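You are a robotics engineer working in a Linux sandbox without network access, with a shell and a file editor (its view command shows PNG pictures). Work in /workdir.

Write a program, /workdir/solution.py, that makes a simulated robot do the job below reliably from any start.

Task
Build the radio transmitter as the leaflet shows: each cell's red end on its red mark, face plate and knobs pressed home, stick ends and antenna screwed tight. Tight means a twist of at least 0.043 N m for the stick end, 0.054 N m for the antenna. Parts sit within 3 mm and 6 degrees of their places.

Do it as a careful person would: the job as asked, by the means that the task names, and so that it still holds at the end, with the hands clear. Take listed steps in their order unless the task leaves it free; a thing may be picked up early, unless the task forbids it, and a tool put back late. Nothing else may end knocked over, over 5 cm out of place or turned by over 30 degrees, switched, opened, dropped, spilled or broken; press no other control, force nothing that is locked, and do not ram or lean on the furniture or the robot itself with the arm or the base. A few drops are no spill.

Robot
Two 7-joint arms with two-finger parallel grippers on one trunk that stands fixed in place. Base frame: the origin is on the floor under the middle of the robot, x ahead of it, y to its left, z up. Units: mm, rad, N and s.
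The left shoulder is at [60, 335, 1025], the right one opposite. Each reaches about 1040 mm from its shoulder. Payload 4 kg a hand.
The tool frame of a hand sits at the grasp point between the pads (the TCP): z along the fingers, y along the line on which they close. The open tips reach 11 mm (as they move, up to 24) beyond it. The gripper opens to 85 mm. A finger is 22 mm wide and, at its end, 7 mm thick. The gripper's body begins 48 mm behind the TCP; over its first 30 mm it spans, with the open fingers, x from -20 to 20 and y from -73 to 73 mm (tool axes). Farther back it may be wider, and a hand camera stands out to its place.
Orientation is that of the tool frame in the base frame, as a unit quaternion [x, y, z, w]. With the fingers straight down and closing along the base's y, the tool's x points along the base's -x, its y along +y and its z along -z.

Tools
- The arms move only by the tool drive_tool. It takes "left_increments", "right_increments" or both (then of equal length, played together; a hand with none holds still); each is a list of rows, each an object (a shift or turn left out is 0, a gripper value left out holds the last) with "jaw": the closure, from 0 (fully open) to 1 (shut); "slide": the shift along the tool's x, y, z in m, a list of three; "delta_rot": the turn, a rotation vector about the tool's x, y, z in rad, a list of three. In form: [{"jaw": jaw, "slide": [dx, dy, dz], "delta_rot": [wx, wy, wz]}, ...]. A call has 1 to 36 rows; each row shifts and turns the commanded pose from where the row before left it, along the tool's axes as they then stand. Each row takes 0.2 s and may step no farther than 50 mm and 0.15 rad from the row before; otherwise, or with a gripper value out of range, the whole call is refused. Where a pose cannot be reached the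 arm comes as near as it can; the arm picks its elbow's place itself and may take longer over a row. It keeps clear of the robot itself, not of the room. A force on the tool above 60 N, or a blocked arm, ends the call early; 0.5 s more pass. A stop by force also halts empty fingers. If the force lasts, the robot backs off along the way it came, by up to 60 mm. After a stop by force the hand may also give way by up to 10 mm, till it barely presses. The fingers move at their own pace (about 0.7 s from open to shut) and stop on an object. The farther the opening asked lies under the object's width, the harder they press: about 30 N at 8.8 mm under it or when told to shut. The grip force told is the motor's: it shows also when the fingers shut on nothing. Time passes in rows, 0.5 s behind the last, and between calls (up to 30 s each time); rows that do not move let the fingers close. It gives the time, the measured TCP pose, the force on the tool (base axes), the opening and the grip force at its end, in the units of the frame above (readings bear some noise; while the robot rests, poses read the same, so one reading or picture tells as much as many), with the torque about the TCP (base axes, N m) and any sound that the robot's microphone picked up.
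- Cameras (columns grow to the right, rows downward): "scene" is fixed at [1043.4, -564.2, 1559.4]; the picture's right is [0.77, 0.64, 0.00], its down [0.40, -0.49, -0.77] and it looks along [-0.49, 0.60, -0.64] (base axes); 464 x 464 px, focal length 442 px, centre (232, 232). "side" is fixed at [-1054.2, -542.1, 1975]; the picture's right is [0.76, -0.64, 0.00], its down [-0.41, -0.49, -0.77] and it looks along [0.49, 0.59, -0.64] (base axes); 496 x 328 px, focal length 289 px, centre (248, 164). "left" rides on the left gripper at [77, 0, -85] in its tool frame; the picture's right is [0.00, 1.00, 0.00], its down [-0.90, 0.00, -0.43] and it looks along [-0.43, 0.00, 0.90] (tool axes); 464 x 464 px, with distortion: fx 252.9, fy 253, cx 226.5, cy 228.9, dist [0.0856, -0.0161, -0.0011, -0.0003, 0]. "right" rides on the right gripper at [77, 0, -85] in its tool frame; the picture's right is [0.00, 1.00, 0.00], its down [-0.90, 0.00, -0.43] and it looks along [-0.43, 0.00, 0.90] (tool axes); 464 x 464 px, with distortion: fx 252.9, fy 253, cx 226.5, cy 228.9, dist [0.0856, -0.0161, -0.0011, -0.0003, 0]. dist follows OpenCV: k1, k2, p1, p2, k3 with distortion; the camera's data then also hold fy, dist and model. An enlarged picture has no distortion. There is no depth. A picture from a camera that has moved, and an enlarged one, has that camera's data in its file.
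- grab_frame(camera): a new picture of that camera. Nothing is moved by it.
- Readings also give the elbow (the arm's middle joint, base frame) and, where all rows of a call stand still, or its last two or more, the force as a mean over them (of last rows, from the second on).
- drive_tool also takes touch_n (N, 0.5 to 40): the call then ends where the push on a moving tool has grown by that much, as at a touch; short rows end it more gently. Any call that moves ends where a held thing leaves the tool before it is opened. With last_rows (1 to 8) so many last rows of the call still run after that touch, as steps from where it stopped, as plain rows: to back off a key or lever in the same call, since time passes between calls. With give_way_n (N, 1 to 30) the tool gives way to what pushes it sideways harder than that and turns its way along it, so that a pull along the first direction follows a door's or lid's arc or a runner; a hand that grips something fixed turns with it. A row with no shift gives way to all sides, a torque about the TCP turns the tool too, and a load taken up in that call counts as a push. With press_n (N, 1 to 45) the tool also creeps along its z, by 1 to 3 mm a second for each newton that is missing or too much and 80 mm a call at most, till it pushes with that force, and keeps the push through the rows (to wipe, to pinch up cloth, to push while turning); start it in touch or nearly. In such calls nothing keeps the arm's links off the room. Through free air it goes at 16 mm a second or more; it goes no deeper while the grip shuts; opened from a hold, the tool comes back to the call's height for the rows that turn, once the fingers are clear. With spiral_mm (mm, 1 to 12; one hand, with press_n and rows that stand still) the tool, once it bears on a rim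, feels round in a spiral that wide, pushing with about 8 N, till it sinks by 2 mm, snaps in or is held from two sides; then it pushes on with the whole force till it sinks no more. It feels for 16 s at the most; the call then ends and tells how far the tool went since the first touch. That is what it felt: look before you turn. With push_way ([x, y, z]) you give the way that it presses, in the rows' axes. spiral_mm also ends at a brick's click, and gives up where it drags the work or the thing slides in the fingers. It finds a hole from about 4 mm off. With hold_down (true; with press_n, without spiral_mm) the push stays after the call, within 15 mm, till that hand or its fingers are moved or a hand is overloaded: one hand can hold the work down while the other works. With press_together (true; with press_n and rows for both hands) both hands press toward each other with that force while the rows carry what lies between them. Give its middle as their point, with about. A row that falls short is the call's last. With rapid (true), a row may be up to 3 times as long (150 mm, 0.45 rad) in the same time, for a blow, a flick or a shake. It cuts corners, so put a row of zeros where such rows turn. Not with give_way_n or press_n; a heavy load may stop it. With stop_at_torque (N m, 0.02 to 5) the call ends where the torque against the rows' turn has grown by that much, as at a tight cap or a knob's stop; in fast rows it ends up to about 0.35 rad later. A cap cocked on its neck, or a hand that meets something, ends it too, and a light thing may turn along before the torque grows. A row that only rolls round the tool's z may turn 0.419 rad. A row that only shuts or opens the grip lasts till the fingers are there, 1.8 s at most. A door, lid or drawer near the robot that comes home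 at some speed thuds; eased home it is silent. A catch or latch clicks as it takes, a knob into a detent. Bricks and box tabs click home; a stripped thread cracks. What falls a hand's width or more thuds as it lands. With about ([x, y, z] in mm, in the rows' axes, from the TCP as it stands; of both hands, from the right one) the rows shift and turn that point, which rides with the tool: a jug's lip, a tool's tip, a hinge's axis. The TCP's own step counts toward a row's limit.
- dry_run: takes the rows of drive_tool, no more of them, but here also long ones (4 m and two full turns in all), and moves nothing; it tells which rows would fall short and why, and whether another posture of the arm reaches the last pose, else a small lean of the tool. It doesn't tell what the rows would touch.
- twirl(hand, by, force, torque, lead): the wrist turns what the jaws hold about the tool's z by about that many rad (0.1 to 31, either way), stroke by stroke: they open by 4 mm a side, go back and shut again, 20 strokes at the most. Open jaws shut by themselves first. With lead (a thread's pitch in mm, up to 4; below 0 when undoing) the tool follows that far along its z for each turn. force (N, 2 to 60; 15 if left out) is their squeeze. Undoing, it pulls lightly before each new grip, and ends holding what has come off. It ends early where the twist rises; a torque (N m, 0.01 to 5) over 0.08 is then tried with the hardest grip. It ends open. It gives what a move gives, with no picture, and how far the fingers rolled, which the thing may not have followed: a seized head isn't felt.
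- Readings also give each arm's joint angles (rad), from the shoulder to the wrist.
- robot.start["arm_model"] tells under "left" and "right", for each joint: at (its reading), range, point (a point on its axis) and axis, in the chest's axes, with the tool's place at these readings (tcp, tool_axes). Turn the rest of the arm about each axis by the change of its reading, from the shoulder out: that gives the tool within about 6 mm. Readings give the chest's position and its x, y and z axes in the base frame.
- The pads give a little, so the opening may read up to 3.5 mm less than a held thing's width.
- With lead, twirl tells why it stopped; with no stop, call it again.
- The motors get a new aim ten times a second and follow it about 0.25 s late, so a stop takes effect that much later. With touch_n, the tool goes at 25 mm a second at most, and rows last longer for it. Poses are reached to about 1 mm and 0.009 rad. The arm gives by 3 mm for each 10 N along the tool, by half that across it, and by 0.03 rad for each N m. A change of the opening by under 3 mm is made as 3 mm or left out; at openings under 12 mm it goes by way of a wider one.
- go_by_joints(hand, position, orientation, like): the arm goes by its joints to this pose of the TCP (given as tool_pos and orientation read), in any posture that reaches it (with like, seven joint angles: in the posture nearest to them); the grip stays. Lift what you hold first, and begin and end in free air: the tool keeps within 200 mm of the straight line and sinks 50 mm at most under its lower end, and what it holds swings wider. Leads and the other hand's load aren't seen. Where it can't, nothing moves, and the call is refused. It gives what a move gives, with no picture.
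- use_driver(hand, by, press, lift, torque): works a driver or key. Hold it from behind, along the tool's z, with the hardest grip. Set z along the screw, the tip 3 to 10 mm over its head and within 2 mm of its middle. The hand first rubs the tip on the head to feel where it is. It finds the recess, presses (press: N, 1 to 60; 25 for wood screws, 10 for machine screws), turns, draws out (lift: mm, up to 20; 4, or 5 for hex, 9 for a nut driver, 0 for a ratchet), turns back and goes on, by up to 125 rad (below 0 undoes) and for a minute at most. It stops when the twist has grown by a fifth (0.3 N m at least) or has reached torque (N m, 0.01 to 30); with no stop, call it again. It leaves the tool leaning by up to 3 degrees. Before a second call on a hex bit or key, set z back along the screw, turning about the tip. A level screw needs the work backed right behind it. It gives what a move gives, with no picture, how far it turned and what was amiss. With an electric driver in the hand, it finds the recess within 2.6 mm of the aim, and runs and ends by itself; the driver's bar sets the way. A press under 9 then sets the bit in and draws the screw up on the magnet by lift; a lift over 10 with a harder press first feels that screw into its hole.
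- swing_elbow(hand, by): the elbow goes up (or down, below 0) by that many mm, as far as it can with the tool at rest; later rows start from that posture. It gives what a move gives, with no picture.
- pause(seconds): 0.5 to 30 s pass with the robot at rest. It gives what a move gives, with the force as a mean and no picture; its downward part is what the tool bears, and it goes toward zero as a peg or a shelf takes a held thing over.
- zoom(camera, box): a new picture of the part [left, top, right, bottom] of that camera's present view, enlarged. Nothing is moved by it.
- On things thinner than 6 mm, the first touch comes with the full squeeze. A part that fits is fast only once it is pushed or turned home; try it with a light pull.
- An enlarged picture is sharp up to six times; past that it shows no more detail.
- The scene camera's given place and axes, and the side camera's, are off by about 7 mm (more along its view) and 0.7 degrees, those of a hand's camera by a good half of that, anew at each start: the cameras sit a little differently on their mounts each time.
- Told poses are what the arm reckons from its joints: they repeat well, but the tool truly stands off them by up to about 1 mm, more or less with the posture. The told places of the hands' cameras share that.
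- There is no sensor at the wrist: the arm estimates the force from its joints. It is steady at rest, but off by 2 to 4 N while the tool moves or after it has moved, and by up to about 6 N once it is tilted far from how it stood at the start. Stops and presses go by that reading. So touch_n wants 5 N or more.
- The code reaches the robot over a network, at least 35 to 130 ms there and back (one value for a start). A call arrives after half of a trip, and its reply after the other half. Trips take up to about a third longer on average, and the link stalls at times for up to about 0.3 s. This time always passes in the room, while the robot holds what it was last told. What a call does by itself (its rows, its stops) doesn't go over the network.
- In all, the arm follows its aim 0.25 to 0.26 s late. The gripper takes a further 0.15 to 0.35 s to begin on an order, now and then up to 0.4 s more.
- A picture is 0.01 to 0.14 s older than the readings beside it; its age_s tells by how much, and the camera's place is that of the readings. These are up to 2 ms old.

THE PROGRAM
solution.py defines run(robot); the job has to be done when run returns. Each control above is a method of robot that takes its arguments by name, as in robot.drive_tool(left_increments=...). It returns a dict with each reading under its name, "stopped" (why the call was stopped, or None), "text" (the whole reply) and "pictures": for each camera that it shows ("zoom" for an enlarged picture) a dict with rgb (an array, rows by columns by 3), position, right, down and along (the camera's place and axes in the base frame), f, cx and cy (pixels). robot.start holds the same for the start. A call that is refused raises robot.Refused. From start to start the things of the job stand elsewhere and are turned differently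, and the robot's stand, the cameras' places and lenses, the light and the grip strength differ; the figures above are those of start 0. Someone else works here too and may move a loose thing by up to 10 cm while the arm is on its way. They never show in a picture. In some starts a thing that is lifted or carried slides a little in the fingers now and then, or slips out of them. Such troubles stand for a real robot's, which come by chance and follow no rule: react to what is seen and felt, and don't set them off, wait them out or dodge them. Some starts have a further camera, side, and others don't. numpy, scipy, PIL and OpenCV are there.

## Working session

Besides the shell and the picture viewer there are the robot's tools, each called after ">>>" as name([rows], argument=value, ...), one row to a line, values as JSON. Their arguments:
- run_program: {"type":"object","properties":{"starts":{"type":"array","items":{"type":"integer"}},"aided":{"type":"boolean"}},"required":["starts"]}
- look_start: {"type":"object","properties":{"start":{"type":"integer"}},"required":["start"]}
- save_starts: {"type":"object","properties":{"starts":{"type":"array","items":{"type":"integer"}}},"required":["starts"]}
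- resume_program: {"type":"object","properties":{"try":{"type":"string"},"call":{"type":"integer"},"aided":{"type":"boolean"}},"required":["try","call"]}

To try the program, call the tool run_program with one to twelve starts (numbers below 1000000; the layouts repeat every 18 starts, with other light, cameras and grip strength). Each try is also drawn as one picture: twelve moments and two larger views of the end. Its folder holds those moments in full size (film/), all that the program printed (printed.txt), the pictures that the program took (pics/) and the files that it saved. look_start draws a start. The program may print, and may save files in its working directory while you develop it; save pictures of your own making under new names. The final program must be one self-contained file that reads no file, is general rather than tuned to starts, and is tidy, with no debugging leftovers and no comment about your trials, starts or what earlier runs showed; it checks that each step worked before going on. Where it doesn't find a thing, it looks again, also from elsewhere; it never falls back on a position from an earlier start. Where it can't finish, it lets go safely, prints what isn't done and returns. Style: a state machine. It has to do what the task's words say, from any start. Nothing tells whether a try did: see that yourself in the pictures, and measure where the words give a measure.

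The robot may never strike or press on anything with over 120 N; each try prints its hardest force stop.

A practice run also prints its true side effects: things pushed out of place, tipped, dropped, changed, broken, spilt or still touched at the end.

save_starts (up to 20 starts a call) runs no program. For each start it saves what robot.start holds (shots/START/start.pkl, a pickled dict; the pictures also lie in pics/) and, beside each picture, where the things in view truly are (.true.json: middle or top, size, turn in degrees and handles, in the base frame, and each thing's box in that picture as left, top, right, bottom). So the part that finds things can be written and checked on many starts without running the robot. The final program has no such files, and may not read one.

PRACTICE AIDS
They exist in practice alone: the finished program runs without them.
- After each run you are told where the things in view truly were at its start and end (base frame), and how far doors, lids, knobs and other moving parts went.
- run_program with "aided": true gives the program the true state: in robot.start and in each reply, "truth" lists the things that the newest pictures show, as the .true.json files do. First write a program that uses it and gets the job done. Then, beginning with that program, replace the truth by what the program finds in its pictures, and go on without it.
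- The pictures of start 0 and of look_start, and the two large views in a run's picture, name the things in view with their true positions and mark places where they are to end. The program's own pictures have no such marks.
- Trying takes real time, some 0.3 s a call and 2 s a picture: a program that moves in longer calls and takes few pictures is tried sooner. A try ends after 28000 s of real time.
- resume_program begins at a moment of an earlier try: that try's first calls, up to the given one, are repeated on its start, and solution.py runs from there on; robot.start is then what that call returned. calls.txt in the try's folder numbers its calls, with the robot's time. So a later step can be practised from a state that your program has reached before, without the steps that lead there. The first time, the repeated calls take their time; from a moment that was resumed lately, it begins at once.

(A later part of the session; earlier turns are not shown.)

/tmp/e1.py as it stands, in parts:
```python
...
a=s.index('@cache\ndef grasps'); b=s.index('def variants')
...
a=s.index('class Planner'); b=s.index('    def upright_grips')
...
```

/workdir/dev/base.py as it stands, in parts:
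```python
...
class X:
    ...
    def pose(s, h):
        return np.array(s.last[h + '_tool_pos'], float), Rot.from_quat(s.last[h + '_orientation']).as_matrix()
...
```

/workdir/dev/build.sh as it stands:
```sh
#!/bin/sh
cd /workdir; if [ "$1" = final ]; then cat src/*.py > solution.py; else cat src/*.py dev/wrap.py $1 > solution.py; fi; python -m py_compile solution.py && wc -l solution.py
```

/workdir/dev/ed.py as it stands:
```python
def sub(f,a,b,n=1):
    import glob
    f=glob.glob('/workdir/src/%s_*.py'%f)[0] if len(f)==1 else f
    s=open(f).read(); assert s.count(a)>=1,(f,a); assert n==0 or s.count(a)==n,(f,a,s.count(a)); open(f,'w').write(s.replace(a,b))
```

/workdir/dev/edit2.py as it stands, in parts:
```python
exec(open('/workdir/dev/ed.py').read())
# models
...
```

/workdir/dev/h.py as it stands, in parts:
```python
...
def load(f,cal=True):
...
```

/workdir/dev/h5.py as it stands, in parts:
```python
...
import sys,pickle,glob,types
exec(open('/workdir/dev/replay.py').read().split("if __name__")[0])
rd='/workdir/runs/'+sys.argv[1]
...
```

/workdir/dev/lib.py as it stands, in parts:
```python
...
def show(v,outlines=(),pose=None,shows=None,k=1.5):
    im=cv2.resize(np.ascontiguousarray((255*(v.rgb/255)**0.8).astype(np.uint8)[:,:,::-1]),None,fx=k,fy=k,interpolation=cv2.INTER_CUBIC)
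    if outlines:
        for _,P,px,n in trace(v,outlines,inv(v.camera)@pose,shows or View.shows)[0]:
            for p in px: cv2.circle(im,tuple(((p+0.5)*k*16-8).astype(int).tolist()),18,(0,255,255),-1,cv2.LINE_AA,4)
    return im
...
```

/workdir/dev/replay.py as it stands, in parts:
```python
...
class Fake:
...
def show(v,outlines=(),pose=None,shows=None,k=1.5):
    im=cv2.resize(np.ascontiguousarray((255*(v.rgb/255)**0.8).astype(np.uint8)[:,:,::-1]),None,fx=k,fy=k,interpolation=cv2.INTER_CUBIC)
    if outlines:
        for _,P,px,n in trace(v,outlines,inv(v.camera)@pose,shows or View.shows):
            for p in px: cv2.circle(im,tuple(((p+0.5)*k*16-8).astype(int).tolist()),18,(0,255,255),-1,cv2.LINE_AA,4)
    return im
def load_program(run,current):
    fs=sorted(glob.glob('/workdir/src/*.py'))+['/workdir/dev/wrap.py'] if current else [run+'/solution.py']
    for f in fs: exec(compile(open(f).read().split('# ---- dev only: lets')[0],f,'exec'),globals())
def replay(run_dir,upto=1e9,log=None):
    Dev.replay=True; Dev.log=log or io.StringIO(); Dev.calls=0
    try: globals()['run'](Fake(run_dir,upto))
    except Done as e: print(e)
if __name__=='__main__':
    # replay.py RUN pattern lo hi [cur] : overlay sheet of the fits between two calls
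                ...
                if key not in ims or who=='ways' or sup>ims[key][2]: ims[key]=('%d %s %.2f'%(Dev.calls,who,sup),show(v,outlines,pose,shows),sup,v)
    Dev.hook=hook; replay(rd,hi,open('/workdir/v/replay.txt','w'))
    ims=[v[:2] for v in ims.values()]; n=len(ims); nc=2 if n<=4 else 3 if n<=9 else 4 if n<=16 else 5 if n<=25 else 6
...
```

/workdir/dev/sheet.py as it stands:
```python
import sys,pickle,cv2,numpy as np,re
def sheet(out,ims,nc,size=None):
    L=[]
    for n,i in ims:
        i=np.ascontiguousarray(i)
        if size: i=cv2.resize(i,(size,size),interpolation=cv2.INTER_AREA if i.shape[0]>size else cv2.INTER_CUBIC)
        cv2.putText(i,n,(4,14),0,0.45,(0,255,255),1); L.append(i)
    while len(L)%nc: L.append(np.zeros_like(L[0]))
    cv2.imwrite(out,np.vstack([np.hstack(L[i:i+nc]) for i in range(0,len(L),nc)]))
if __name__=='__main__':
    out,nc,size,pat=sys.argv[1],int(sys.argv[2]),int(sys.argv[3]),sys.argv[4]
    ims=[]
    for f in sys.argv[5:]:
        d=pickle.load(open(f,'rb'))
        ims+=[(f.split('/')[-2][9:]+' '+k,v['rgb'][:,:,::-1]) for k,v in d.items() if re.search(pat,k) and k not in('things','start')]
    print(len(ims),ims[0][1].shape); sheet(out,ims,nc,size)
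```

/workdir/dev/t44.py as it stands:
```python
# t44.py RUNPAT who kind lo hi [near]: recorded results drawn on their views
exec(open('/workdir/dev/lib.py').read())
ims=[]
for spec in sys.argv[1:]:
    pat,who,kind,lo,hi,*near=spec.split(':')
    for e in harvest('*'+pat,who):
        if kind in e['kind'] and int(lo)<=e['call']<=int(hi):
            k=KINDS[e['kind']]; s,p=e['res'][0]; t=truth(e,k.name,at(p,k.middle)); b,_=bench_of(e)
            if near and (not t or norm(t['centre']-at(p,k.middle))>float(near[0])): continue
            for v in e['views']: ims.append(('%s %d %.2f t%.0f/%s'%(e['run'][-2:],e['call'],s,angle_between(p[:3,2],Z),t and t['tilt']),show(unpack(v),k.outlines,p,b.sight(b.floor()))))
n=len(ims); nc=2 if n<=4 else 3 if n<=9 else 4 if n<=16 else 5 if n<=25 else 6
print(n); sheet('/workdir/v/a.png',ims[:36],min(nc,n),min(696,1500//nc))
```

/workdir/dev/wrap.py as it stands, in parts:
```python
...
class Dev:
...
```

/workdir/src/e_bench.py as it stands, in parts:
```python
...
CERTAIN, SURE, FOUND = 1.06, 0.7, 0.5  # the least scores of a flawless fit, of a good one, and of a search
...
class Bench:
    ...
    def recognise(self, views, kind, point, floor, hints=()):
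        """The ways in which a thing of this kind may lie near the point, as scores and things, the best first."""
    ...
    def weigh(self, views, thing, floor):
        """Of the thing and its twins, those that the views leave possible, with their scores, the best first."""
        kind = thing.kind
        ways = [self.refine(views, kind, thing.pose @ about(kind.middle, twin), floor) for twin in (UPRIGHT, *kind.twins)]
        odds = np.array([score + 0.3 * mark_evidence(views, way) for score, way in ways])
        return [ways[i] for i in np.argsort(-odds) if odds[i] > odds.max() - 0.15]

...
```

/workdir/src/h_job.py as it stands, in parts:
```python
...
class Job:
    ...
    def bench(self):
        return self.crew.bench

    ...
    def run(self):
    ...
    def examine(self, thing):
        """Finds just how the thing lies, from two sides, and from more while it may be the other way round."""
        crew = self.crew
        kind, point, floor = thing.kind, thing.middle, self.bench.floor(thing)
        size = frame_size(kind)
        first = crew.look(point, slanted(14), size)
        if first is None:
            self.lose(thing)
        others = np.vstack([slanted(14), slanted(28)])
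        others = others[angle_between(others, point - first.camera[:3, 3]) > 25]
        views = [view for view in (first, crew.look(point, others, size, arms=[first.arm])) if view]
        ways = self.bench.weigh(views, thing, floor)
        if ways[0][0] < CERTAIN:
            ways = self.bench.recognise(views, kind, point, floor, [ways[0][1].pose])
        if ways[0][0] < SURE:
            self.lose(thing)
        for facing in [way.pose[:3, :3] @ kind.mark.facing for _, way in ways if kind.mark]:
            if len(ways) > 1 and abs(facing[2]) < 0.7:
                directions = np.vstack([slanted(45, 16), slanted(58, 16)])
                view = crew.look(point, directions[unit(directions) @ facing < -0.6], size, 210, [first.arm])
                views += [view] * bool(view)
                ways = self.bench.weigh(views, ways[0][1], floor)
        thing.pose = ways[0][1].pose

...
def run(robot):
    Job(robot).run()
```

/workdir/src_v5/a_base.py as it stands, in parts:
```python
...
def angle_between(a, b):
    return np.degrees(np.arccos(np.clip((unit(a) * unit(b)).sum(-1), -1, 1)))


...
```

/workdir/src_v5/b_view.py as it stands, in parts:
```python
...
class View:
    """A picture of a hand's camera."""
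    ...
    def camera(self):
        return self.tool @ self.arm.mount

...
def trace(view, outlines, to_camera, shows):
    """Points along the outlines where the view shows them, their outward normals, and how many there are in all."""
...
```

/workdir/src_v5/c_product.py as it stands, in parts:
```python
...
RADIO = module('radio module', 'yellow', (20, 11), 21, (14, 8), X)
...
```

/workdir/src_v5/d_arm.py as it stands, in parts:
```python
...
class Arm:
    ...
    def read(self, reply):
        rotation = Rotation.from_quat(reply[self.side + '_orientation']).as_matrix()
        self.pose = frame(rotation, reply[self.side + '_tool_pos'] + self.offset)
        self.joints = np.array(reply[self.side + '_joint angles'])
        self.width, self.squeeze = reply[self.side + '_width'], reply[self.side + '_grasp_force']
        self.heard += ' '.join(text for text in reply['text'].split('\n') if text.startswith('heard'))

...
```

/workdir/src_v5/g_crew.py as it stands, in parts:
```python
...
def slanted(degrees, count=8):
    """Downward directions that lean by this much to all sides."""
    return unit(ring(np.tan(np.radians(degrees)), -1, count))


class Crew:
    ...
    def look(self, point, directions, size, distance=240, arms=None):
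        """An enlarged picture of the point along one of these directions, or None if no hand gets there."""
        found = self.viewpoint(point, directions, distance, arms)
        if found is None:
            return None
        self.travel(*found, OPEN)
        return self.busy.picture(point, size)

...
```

View /workdir/runs/029_start115/film.png

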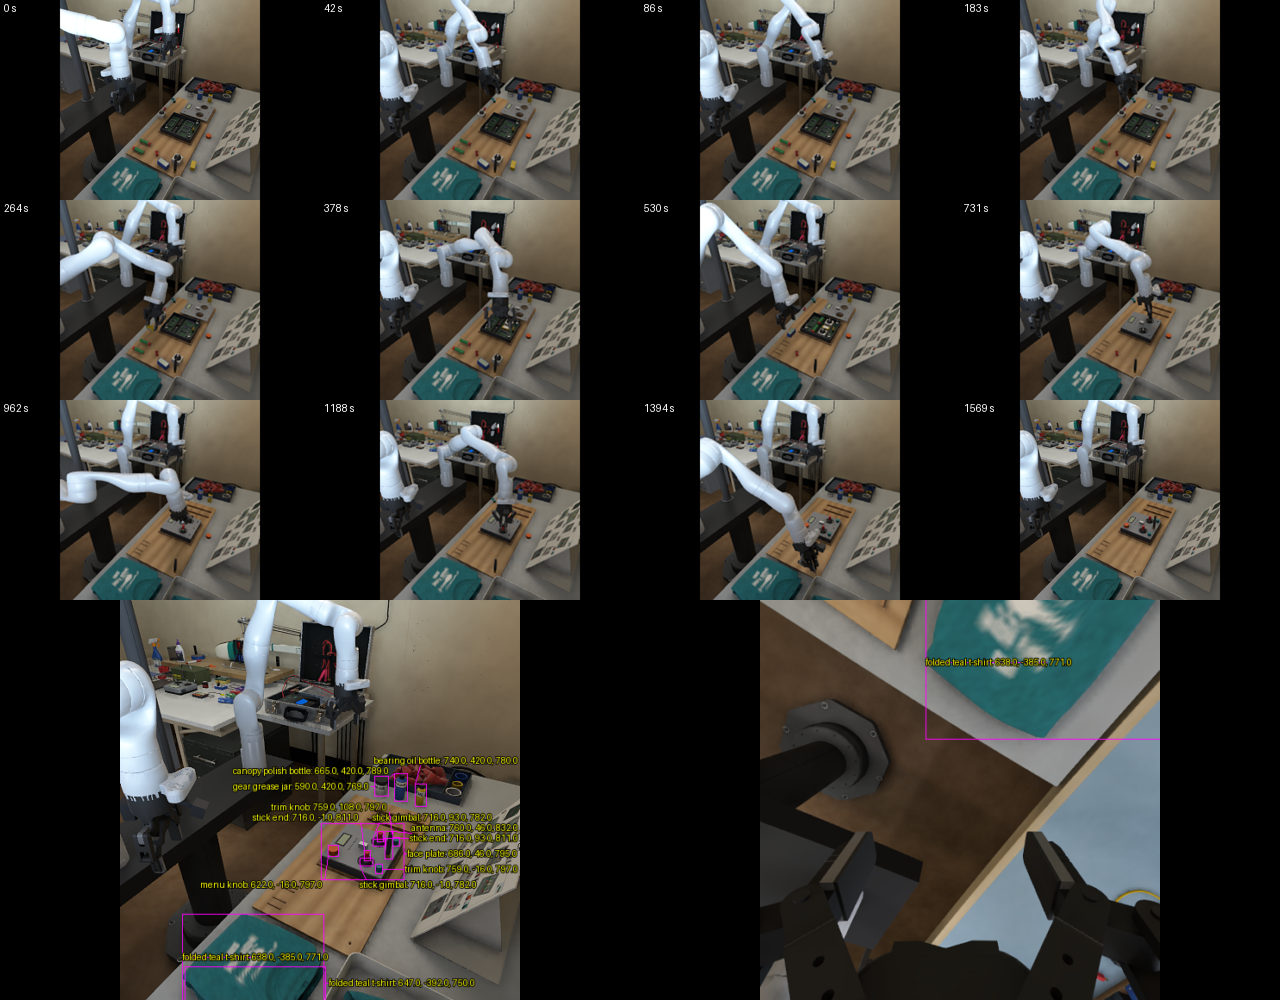

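```bash
cd /workdir; tail -qn1 runs/029*/log.txt; grep -B22 "SETBACK the antenna does not go in" runs/029_start108/log.txt | cut -c1-190; echo; grep -B12 "SETBACK the fingers did not" runs/029_start112/log.txt | cut -c1-190; grep -E "ways radio|SETBACK|^INSPECT.*radio|^SURVEY" runs/029_start115/log.txt | cut -c1-200
```

```text
END t1356 calls 590 real 2083 cpu 78
END t1328 calls 586 real 2072 cpu 84
END t1414 calls 631 real 2167 cpu 83
END t1318 calls 571 real 2032 cpu 81
END t1465 calls 665 real 2208 cpu 124
END t1523 calls 685 real 2392 cpu 203
END t1333 calls 595 real 2104 cpu 91
END t1372 calls 618 real 2111 cpu 89
END t1578 calls 707 real 2412 cpu 129
END t1569 calls 699 real 2397 cpu 185
   fit pick antenna sup 0.97 d[-0.7  0.1  0. ] r[-0.1  0.1  0.7] 
    .r n4 [ 753.9 -266.   941.1] e[-0.6 -1.1  0.6] a0.1 F[-0.6 -0.3 -0.1] w24.4  
    .r JUMP [ 771.3 -274.4  941.1]
    .r n2 [ 771.6 -273.7  879.8] e[ 0.3 -0.1  0.2] a0.2 F[ 0.8 -0.3  0.7] w24.4  
    .r n21 [ 771.4 -274.5  796.7] e[ 0.1 -0.9  0.2] a0.2 F[-0.4 -0.6  0.3] w24.4 touch=7 
    .r n1 [ 771.4 -273.9  796.9] e[0.  0.1 0.3] a0.2 F[-0.1  0.5  0.3] w13.6  
    .r n7 [ 772.2 -273.2  878.5] e[ 0.9  0.4 -1.1] a0.2 F[-1.8  0.6 -0.6] w13.1  
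CARRY #545 t1186 antenna
    .r n8 [750.8  -5.  915.2] e[-0.1  0.1 -0.7] a0.1 F[ 0.   0.7 -0.2] w13.1  
   fit attempt antenna sup 0.81 d[ 1.   0.1 -0.6] r[ 0.1 -0.  -0. ] 
   fit locate_case face plate sup 0.90 d[ 0.2 -1.   0.1] r[-0. -0.  0.] 
   rise 0.0
    .r n1 [750.   -6.2 916.2] e[-0.2 -0.   0.2] a0.2 F[-0.4  0.9 -0.3] w13.1  
INSERT #548 t1189 antenna
    .r n5 [749.4  -6.3 848.6] e[-0.8 -0.1 -0.2] a0.1 F[-1.  -0.1  0.5] w13.1 touch=12 
    .r n1 [750.4  -6.5 848.8] e[ 0.2 -0.3 -0. ] a0.2 F[-0.9 -0.3 -0.7] w13.1 touch=12 
    .r n9 [750.4  -6.1 842.2] e[0.2 0.1 5.9] a0.1 F[-0.8  0.3  1.1] w13.1 touch=6 stopped in row 9 (right hand): the force on the tool changed by as muc
    .r n5 [750.4  -6.  842.1] e[-0.   0.1 -0.1] a0.1 F[-3.6 -1.2  7.9] w13.1 press=8 
    .r JUMP [750.4  -6.  842.2]
    .r n5 [750.9  -4.3 841.9] e[ 0.5  1.7 -0.2] a0.8 F[ 0.2 -0.7  2. ] w13.1 press=12 spira=4 the right tool went since the first touch: [0.7, 1.9, -0.2] | stopped in row 5 (right hand): it 
    .r JUMP [750.9  -4.4 841.9]
    .r n2 [751.1  -3.9 857. ] e[0.2 0.4 0.1] a0.1 F[-0.1  0.3  0.5] w13.1  
  SETBACK the antenna does not go in

   move stick end right w25 gap5.0 c10.9 seat=False lean 30>15 take[ 826.3 -154.2  769.3] put[559.3 -80.5 782.4]
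PICK #328 t681 stick end
    .l n17 [449.4 380.3 999. ] e[-0.7  0.3 -0.7] a0.2 F[ 0.4 -0.3  0.3] w85.2  
    .r n13 [ 805.5 -144.4  869.9] e[-0.5 -0.1 -0.3] a0.3 F[-0.8 -0.5  1.4] w85.2  
    .r n1 [ 807.1 -142.8  833.9] e[1.1 1.5 3.7] a0.5 F[0.5 0.1 1.1] w85.2  
    .r n1 [ 805.3 -144.4  817.7] e[-0.7 -0.1 -1.5] a0.1 F[0.7 0.1 0.7] w85.2 touch=12 
   fit pick stick end sup 1.00 d[ 0.  -1.1  0.3] r[-0.   0.  -0.6] 
    .r n3 [ 825.3 -155.6  830. ] e[-1.1 -0.4 -1.1] a0.4 F[ 1.4  0.3 -0.1] w35.3  
    .r n3 [ 826.  -154.5  796.2] e[-0.4  0.7 -0.8] a0.3 F[2.1 1.1 1.3] w35.3 touch=12 
    .r n7 [ 825.7 -155.3  783.1] e[-0.7 -0.1 13.6] a0.3 F[0.6 0.1 1.1] w35.3 touch=7 stopped in row 5 (right hand): the force on the tool changed by as muc
    .r n7 [ 826.8 -154.5  780.3] e[ 0.4  0.7 10.8] a0.3 F[-1.5  1.2 -0.5] w35.3 touch=7 stopped in row 4 (right hand): the force on the tool changed by as muc
    .r n2 [ 826.2 -156.3  797.9] e[-0.2 -1.1  0.9] a0.5 F[ 1.5  1.  -0.1] w38.4  
  SETBACK the fingers did not close on the stick end
SURVEY #33 t75 radio module
   ways radio module 1 1.10 [ 840.  -156.5  750.7] y99.5 t89.9 
INSPECT #57 t115 radio module
   ways radio module 1 0.94 [ 840.4 -153.3  750.2] y99.6 t83.8 ; 0.91 [ 840.4 -153.4  749.9] y99.7 t96.2 
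   ways radio module 1 0.66 [ 839.4 -153.7  750.7] y99.1 t90.0 ; 0.66 [ 839.4 -153.7  750.7] y99.1 t90.0 ; 0.64 [ 839.2 -154.   750.2] y99.0 t180.0 
  SETBACK the radio module is not where it was
SURVEY #59 t120 radio module
   ways radio module 1 1.04 [ 839.7 -156.4  750.7] y99.4 t90.0 
INSPECT #83 t185 radio module
   ways radio module 1 0.70 [ 840.6 -155.6  748.5] y98.1 t84.1 ; 0.70 [ 840.6 -155.6  748.6] y98.1 t95.9 ; 0.64 [ 838.9 -154.9  750.2] y99.0 t180.0 
   ways radio module 1 0.69 [ 840.3 -154.6  749.5] y99.5 t84.0 ; 0.69 [ 840.3 -154.6  749.5] y99.5 t96.0 ; 0.64 [ 838.9 -154.9  750.2] y99.1 t180.0 
  SETBACK the radio module is not where it was
SURVEY #85 t189 radio module
   ways radio module 1 1.05 [ 839.5 -155.7  750.7] y99.4 t90.0 
INSPECT #108 t220 radio module
   ways radio module 1 0.97 [ 840.1 -154.5  750.6] y99.7 t83.7 ; 0.93 [ 840.3 -154.9  750. ] y99.6 t96.2 
   ways radio module 1 0.97 [ 840.2 -154.7  750.3] y99.6 t83.7 ; 0.97 [ 840.2 -154.7  750.4] y99.6 t96.3 
   ways radio module 1 0.70 [ 840.8 -156.2  748.5] y98.0 t84.1 ; 0.70 [ 840.8 -156.2  748.5] y98.0 t95.9 ; 0.65 [ 841.8 -157.9  740.1] y99.5 t177.1 
   ways radio module 2 0.81 [ 839.3 -155.   750.7] y99.1 t90.0 ; 0.80 [ 839.3 -155.1  750.2] y99.1 t180.0 
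INSPECT #129 t272 radio module
   ways radio module 2 1.04 [561.5 -82.4 762.8] y0.1 t90.0 ; 1.04 [561.5 -82.4 762.8] y0.1 t90.0 ; 0.93 [561.6 -82.4 762.2] y0.1 t179.9 
   ways radio module 2 1.04 [561.5 -82.4 762.8] y0.1 t90.0 ; 1.04 [561.5 -82.4 762.8] y0.1 t90.0 ; 0.93 [561.6 -82.4 762.2] y0.1 t179.9 
   ways radio module 3 1.10 [561.6 -82.5 762.8] y0.1 t89.9 
```

```bash
cd /workdir; cat dev/t44.py | head -0; python - <<'E'
exec(open('/workdir/dev/replay.py').read().split("if __name__")[0].replace("for _,P,px,n in trace(v,outlines,inv(v.camera)@pose,shows or View.shows):","for _,P,px,n in trace(v,outlines,inv(v.camera)@pose,shows or View.shows)[0]:"))
rd='/workdir/runs/029_start115'; load_program(rd,False); ims={}
def hook(who,views,outlines,pose,shows,sup):
    if who=='ways' and outlines is RADIO.outlines:
        for i,v in enumerate(views):
            ims[id(v.rgb)]=('%d %s %.2f ang%.0f'%(Dev.calls,who,sup,angle_between(pose[:3,3]-v.camera[:3,3],-Z)),show(v,outlines,pose,shows),sup,v)
Dev.hook=hook; replay(rd,118,open('/workdir/v/replay.txt','w'))
sheet('/workdir/v/a.png',[v[:2] for v in ims.values()],4,375)
E
python - <<'E'
import pickle
f=open('/workdir/runs/029_start108/rec.pkl','rb'); pickle.load(f)
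for i in range(1,556):
    n,r=pickle.load(f)
    if i==554: print(r['text'][-600:], r['stopped'])
E
```

```text
inspect: the radio module is not where it was
inspect: the radio module is not where it was
diverged at 119: drive_tool vs drive_tool
_ft_force: [0.2, -0.7, 2.0]
right_mean force: [-1.95, 0.26, 8.71]
right_moment: [0.01, 0.13, -0.02]
right_width: 13.1
right_grasp_force: 32.6
right_joint angles: [0.286, 1.068, -0.565, 0.993, 0.89, 0.88, -0.853]
right_elbow: [414.0, -232.0, 1230.2]
right joints allow a turn about the tool's z of: [3.142, -4.014]
the right tool went since the first touch: [0.7, 1.9, -0.2]
chest position: [-0.0, -0.0, 1024.8]
chest axes: [[1.0, 0.0, 0.0], [0.0, 1.0, 0.0], [0.0, 0.0, 1.0]]
stopped in row 5 (right hand): it sank and bears again, or is held from two sides; the commanded pose is now the measured one stopped in row 5 (right hand): it sank and bears again, or is held from two sides; the commanded pose is now the measured one
```

View /workdir/v/a.png

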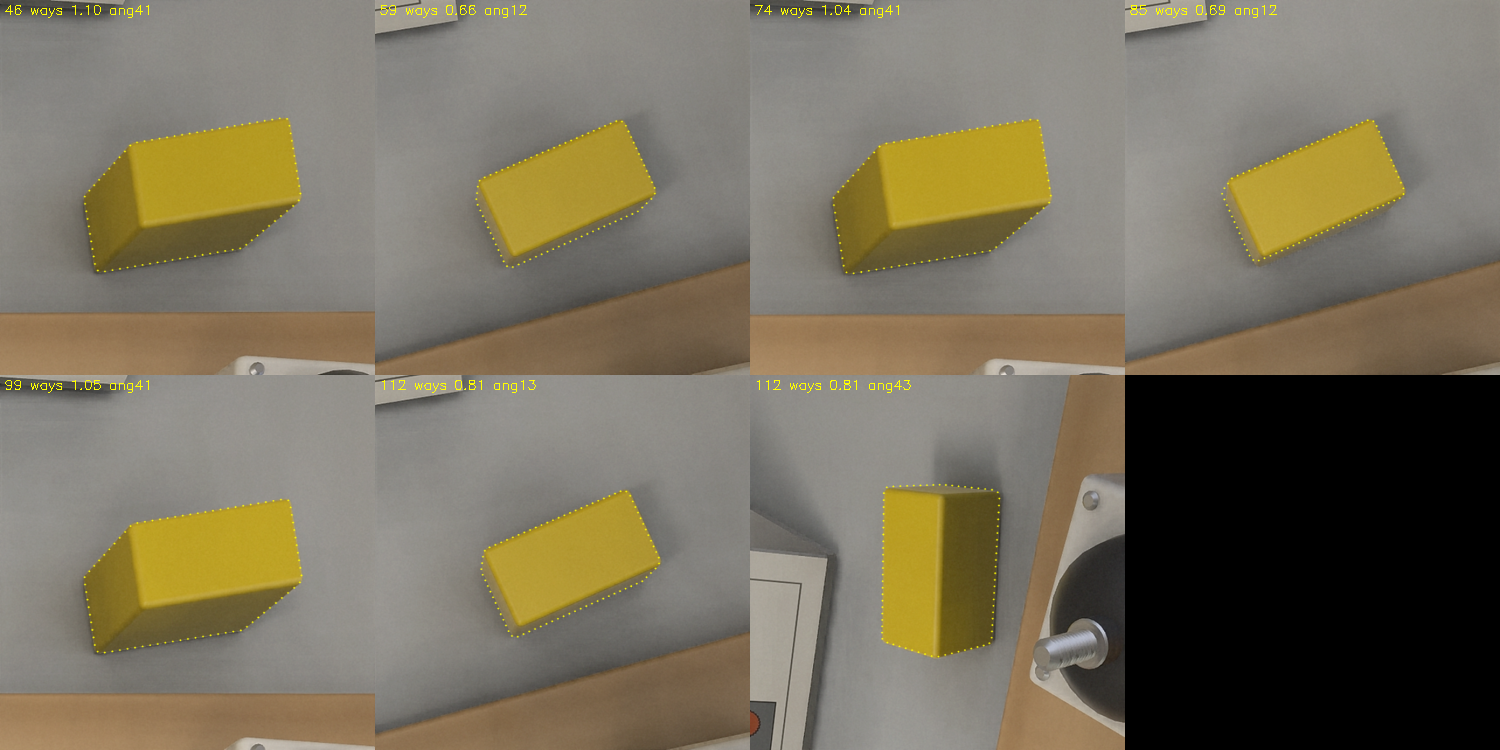

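```bash
cd /workdir; python - <<'E'
exec(open('/workdir/dev/ed.py').read())
sub('h','''        others = np.vstack([slanted(14), slanted(28)])
        others = others[angle_between(others, point - first.camera[:3, 3]) > 25]
        views = [view for view in (first, crew.look(point, others, size, arms=[first.arm])) if view]
        ways = self.bench.weigh(views, thing, floor)
        if ways[0][0] < CERTAIN:
            ways = self.bench.recognise(views, kind, point, floor, [ways[0][1].pose])
''','''        views = [first]
        for others in (np.vstack([slanted(14), slanted(28)]), slanted(42, 16)):
            others = others[angle_between(others, point - first.camera[:3, 3]) > 25]
            second = crew.look(point, others, size, arms=[first.arm])
            if second:
                views.append(second)
                break
        ways = self.bench.weigh(views, thing, floor)
        if ways[0][0] < CERTAIN:
            fresh = self.bench.recognise(views, kind, point, floor, [ways[0][1].pose])
            ways = fresh if fresh[0][0] > ways[0][0] - 0.1 else ways
''')
E
cat > dev/t61.py <<'E'
# twist about the vertical at the end of each stroke, less that of the open hand just after it
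import pickle,re,glob,sys,numpy as np
for d in sorted(glob.glob('/workdir/runs/'+sys.argv[1])):
    f=open(d+'/rec.pkl','rb'); pickle.load(f); R=[None]
    while True:
        try: R.append(pickle.load(f))
        except EOFError: break
    log=open(d+'/log.txt').read(); out=[]
    for m in re.finditer(r'SCREW #(\d+) t\d+ (.*)\n(?:(?: .*)\n)*TEST #(\d+).*\n(?:(?: .*)\n)*\w+ #(\d+)',log):
        tw=[]
        for i in range(int(m[1])+1,int(m[4])):
            if R[i][0]=='drive_tool' and R[i+1][0]=='drive_tool':
                a,b=R[i][1],R[i+1][1]
                for s in('left','right'):
                    if a[s+'_grasp_force']>15 and b[s+'_grasp_force']<5 and 10<a[s+'_width']<17: tw.append(a[s+'_moment'][2]-b[s+'_moment'][2])
        out.append('%s free %.2f last %s'%(m[2][:5],np.median(tw[:len(tw)//2]),np.round(tw[-2:],2)))
    heard=set(re.findall(r'heard[^|\n]*',log))
    print(d[-3:],' | '.join(out),[h for h in heard if 'crack' in h])
E
python dev/t61.py '029*'; grep -ho "heard[^|]*" runs/029*/log.txt | sed 's/[0-9.]\+/N/g' | sort | uniq -c
```

```text
106 stick free -0.02 last [0.3  0.11] | stick free -0.12 last [0.07 0.14] | anten free 0.03 last [ 0.24 -0.09] []
107 stick free -0.04 last [0.08 0.2 ] | stick free 0.05 last [ 0.02 -0.09] | anten free -0.04 last [-0.09  0.03] []
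108 stick free -0.02 last [0.06 0.13] | stick free 0.07 last [0.15 0.08] | anten free -0.03 last [0.42 0.25] []
109 stick free 0.03 last [0.27 0.33] | stick free 0.03 last [-0.07  0.24] | anten free 0.05 last [0.17 0.37] []
110 stick free 0.15 last [0.35 0.17] | stick free -0.09 last [0.17 0.09] | anten free 0.25 last [0.25 0.82] []
111 stick free 0.21 last [0.35 0.24] | stick free 0.17 last [0.26 0.41] | anten free 0.55 last [0.41 0.7 ] []
112 stick free 0.02 last [0.09 0.13] | stick free -0.01 last [0.02 0.15] | anten free -0.06 last [0.13 0.07] []
113 stick free -0.07 last [0.18 0.04] | stick free 0.14 last [0.18 0.2 ] | anten free -0.04 last [0.1  0.35] []
114 stick free 0.02 last [0.15 0.1 ] | stick free -0.12 last [0.27 0.17] | anten free -0.08 last [0.09 0.13] []
115 stick free 0.04 last [0.14 0.03] | stick free -0.04 last [ 0.19 -0.02] | anten free 0.06 last [0.05 0.09] []
     40 heard: snap
```

```bash
cd /workdir; dev/build.sh final; awk 'length>120{print FILENAME": "FNR": "length}' src/*.py | wc -l; python -m pyflakes solution.py 2>&1 | head; python - <<'E'
import ast,re,collections
s=open('/workdir/solution.py').read(); t=ast.parse(s)
names=collections.Counter(re.findall(r'[A-Za-z_]\w*',s))
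for n in ast.walk(t):
    if isinstance(n,(ast.FunctionDef,ast.ClassDef)) and names[n.name]<2: print('unused?',n.name)
    if isinstance(n,ast.Name) and isinstance(n.ctx,ast.Store) and names[n.id]<2: print('unused var',n.id)
    if isinstance(n,ast.FunctionDef):
        used={m.id for m in ast.walk(n) if isinstance(m,ast.Name) and isinstance(m.ctx,ast.Load)}
        for m in ast.walk(n):
            if isinstance(m,ast.Name) and isinstance(m.ctx,ast.Store) and m.id not in used and m.id!='_': print('unused local',n.name,m.id)
        for a in n.args.args:
            if a.arg not in used and a.arg not in('self','_'): print('unused arg',n.name,a.arg)
print([n.name for n in ast.walk(t) if isinstance(n,(ast.FunctionDef,ast.ClassDef)) and not ast.get_docstring(n)])
E
awk 'length>120{print FILENAME":"FNR": "$0}' src/*.py
```

```text
1997 solution.py
39
python3.13: No module named pyflakes
unused local mark_evidence pixels
unused? __post_init__
unused? choose
unused? survey
unused? inspect
unused? plan
unused? pick
unused? carry
unused? set_down
unused? insert
unused local turn bench
unused? check
unused? review
unused var PRESS
unused var SCREW
['frame', 'shift', 'spin', 'about', 'moved', 'at', 'unit', 'turn_of', 'angle_between', 'blend', 'wrapped', 'corners', 'oblong', 'ring', 'lathe', 'camera_pose', 'ramp', 'score_of', 'Kind', 'Thing', 'bevelled', 'module', 'knob', 'make_gimbal', 'make_cell', 'make_plate', 'make_stick_end', 'make_antenna', 'finger_points', 'hand_points', 'Arm', 'widened', 'look_up', 'Bench', 'next_move', 'finger_sights', 'State', 'Job', 'run', '__init__', 'camera', 'pixels', 'project', 'map', 'read', 'colours', 'placer', 'band', '__post_init__', 'middle', 'solids', '__init__', 'euler', '__init__', 'read', 'correct', 'go', 'grip', 'holds', 'fly', '__init__',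 'local', 'forget_loose', 'move_case', 'heights', 'level', 'beyond_board', '__init__', 'fingers', 'cheapest', 'distance', '__init__', 'over', 'withdraw', 'find_case', 'case_views', 'mount', 'case', 'redness', 'done', '__init__', 'bench', 'seat', 'planner', 'run', 'calibrate', 'choose', 'missing', 'survey', 'find_plate', 'inspect', 'plan', 'pick', 'let_go', 'set_down', 'insert', 'accept', 'check', 'misses', 'shows', 'on_ray', 'rated', 'ranked', 'best_of', 'shows', 'attempt', 'hover', 'entered', 'pattern']
src/b_view.py:275:         _, score, _, (column, row) = cv2.minMaxLoc(cv2.matchTemplate(image, template / abs(template).sum(), cv2.TM_CCORR))
src/c_product.py:60:     return Kind(name, (colour,), [body], [Outline(bevelled(body, 1.1), colour), mark], (2 * half[0], 2 * half[1], height),
src/c_product.py:67:                 Outline(ring(radius, height, 36), 'either', Z, rough=0.35), Outline(ring(radius, 0, 36), 'either', -Z, rough=0.35)]
src/c_product.py:68:     return Kind(name, (colour,), [lathe((core, 0), (core, height))], outlines, (0, 2 * core, height), (11, 5), ROUND, 10,
src/c_product.py:76:                 Outline(oblong(20.85, 20.85, 24.2), 'either', Z), Outline(dome, 'dark'), Outline(ring(3.85, 42.3), 'pale', Z),
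src/c_product.py:78:     return Kind('stick gimbal', ('black', 'white'), [dome, body, stud], outlines, (0, 42, 0), (20, 12), 4, 10, drop=4.5, body=body)
src/c_product.py:110:                 twins=(FLIPPED,), fastening='screw', thread=(3, 1.0), flutes=(18, 6.8, 2, 10), body=lathe((7, 0), (7, 64)))
src/e_bench.py:6: UNKNOWN = np.float32(np.maximum(np.interp(abs(CELL_Y) - BOARD[:, 1].max(), [2, 16, 36, 52, 110], [TABLE, 45, 55, 95, 105]),
src/e_bench.py:45:         if 0.6 * extent[0] < short < 1.9 * extent[1] and 0.4 < long / extent[2] < 1.9 and cv2.contourArea(contour, True) < 0:
src/e_bench.py:67:         values += list(view.read(view.map(kind.colours[1]), pixels[shows(view, points) & (view.read(cover, pixels) < 0.5)]))
src/e_bench.py:78:             inside, outside = (view.pixels(moved(to_camera, points + step * unit(points - centre))) for step in (-1.5, 1.6))
src/e_bench.py:144:         return -self.clearance(heights, np.array([shift(offset) @ pose for offset in (0 * Z, *ring(2.5, 0, 6))]), kind.core).max()
src/e_bench.py:173:         return any(other.fitted and other.kind is thing.kind and norm(np.cross(other.middle - thing.middle, rays), axis=1).max() < 9
src/e_bench.py:185:             doubt = 0.1 * np.clip(sunk, 0, 3) + 0.6 * max(0.5 - tint(views, thing, shows), 0) + 0.4 * self.echoes(views, thing)
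src/e_bench.py:207:             starts = (pose for turn, (part, spot) in product(turns, spots) for pose in self.rested(kind, turn, part, eye, spot, floor))
src/e_bench.py:208:             fits, distinct = (fit(views[:2], kind.outlines, pose, ROUGH, (5, 3, 1.5), least=IN_SIGHT) for pose in starts), []
src/e_bench.py:223:             shifted = [shift(offset) @ pose for radius in (4, 10) for offset in ring(radius, 0, 6) for pose in (poses[0], best[1].pose)]
src/e_bench.py:237:         ways = [self.refine(views, kind, thing.pose @ about(kind.middle, twin), floor) for twin in (UPRIGHT, *kind.twins)]
src/e_bench.py:260:             solids = [solid for thing in known for solid in thing.solids] + [moved(self.case, CASE[0].points)] * (not thorough)
src/e_bench.py:262:             points = [*blobs(view, kind, part, hidden, self.board[2, 3] + (30 if 'black' in kind.colours else 8)), *points]
src/f_plan.py:33:     spans = [np.linspace(a, b, int((b - a) / 9) + 2) if spread else [(a + b) / 2] for a, b, spread in zip(low, high, free)]
src/f_plan.py:35:     return [(point, depth, norm(point - kind.middle) / 25 + (4 - depth) / 3) for point, depth in product(product(*spans), depths)]
src/f_plan.py:49:         for sign, lean, (point, depth, poor) in product(signs, leans, (daring_holds if daring else usual_holds)(kind, axis)):
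src/f_plan.py:59:             found += [(tool @ shift(way * (8 if daring else 3.5 + 0.65 * depth), 0, 0), width, 0.3 + 0.85 * poor + daring) for way in ways]
src/f_plan.py:106:         hand, risk = (self.bench.clearance(heights, tools, hand_points(width + 2 * gap)) for heights in (self.coarse, UNKNOWN))
src/f_plan.py:128:         worth = np.where(room > min(kind.size / 2, 25) + 10, np.minimum(room, 40) - 0.03 * abs(CELL_Y) - 0.08 * CELL_X, -np.inf)
src/f_plan.py:175:         stations = [pose for pose in self.stations() if np.isfinite(costs).any() and norm(pose[:2, 3] - point[:2]) > distance]
src/f_plan.py:176:         onward = [DETOUR + abs(pose[2, 2] - self.thing.pose[2, 2]) + 2 * (0.1 < abs(pose[2, 2]) < 0.99) for pose in stations]
src/f_plan.py:218:     neighbours = sorted((other for other in bench.things if not other.fitted and other is not thing and distance(other) < 135), key=distance)
src/g_crew.py:100:                 + np.where(self.bench.clearance(roof, tools, points) < 0, np.inf, 0) + (arm is not self.busy) + 5 * blocked
src/g_crew.py:173:     x, support = align(finger_sights(fingers, lambda x: nudge(x) @ guess), [3, 3, 3, 0.4, 0.4, 0.4], (1.5, 1.2, 1, 0.7, 0.5))
src/g_crew.py:194:     x, support = align(finger_sights(fingers, mount) + sights, [0.03] * 3 + [1, 1, 1, 5, 5, 5, 2], (4, 3, 3, 2, 1.5, 1, 0.7))
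src/h_job.py:5: SURVEY_SPOTS = [((-135 if i % 2 else -70, y), False) for i, y in enumerate((220, 110, 0, -110, -220, -220, -110, 0, 110, 220))] \
src/h_job.py:130:         if self.missing(self.step.kind) and all(thing.fitted for thing in self.bench.things if thing.kind is self.step.kind):
src/h_job.py:137:         score, pose = max((search(view, PLATE.outlines[1:], self.bench.case[2, 3] + height) for height in range(-12, 49, 12)),
src/h_job.py:153:         if score * shown > SURE + min(doubt, 0.3) and bench.clearance(floor, thing.pose, (kind.points + kind.middle) / 2) > -6 \
src/h_job.py:307:         self.move.arm.go(shift(0, 0, 10) @ tool, 4, touch_n=7) or self.move.arm.go(shift(0, 0, -1) @ tool, 1.5, touch_n=5)
src/h_job.py:420:         twins = (fit([view], kind.outlines, pose @ about(kind.middle, twin), IN_SEAT, shows=shows) for twin in kind.twins)
src/h_job.py:421:         return support > 0.5 and np.hypot(beside, over) < 3 and angle < 5 and mark_evidence([view], Thing(kind, pose)) >= 0 \
```

```bash
cd /workdir; cp -r src src_v6; cat > dev/same.py <<'E'
# same.py SRCDIR RUN OUT : replays a recorded run on a source tree and dumps the calls that it makes
import sys,glob,pickle,re,io,contextlib
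src,run_dir,out=sys.argv[1:4]
exec(open('/workdir/dev/replay.py').read().split('def show')[0])
G={}
import types; M=types.ModuleType('sol'); sys.modules['sol']=M
exec(compile(''.join(open(f).read() for f in sorted(glob.glob(src+'/*.py'))),'sol','exec'),M.__dict__)
import cv2,numpy as np
calls=[]
class Spy(Fake):
    def __getattr__(s,name):
        f=Fake.__getattr__(s,name)
        def call(**kw): calls.append((name,kw)); return f(**kw)
        return call
try: M.run(Spy('/workdir/runs/'+run_dir))
except Done as e: print(e)
pickle.dump(calls,open(out,'wb')); print(run_dir,len(calls))
E
cat > dev/cmp.py <<'E'
import sys,pickle,numpy as np
def flat(x):
    if isinstance(x,dict): return [v for k in sorted(x) for v in flat(x[k])]
    if isinstance(x,(list,tuple)): return [v for y in x for v in flat(y)]
    return [] if isinstance(x,str) else [float(x)]
a,b=(pickle.load(open(f,'rb')) for f in sys.argv[1:3])
for i,((n,k),(m,l)) in enumerate(zip(a,b)):
    x,y=flat(k),flat(l)
    if n!=m or sorted(k)!=sorted(l) or len(x)!=len(y) or abs(np.subtract(x,y)).max()>1e-5: print('differ at',i+1,n,m,len(x),len(y),len(x)==len(y) and abs(np.subtract(x,y)).max()); break
else: print('same',len(a),len(b))
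E
mkdir -p bench/same; (for r in 029_start108 029_start114 029_start111 029_start112; do python dev/same.py /workdir/src_v6 $r bench/same/v6_$r.pkl; done > bench/same/v6.txt 2>&1 &) ; sleep 1; echo started
```

```text
started
```

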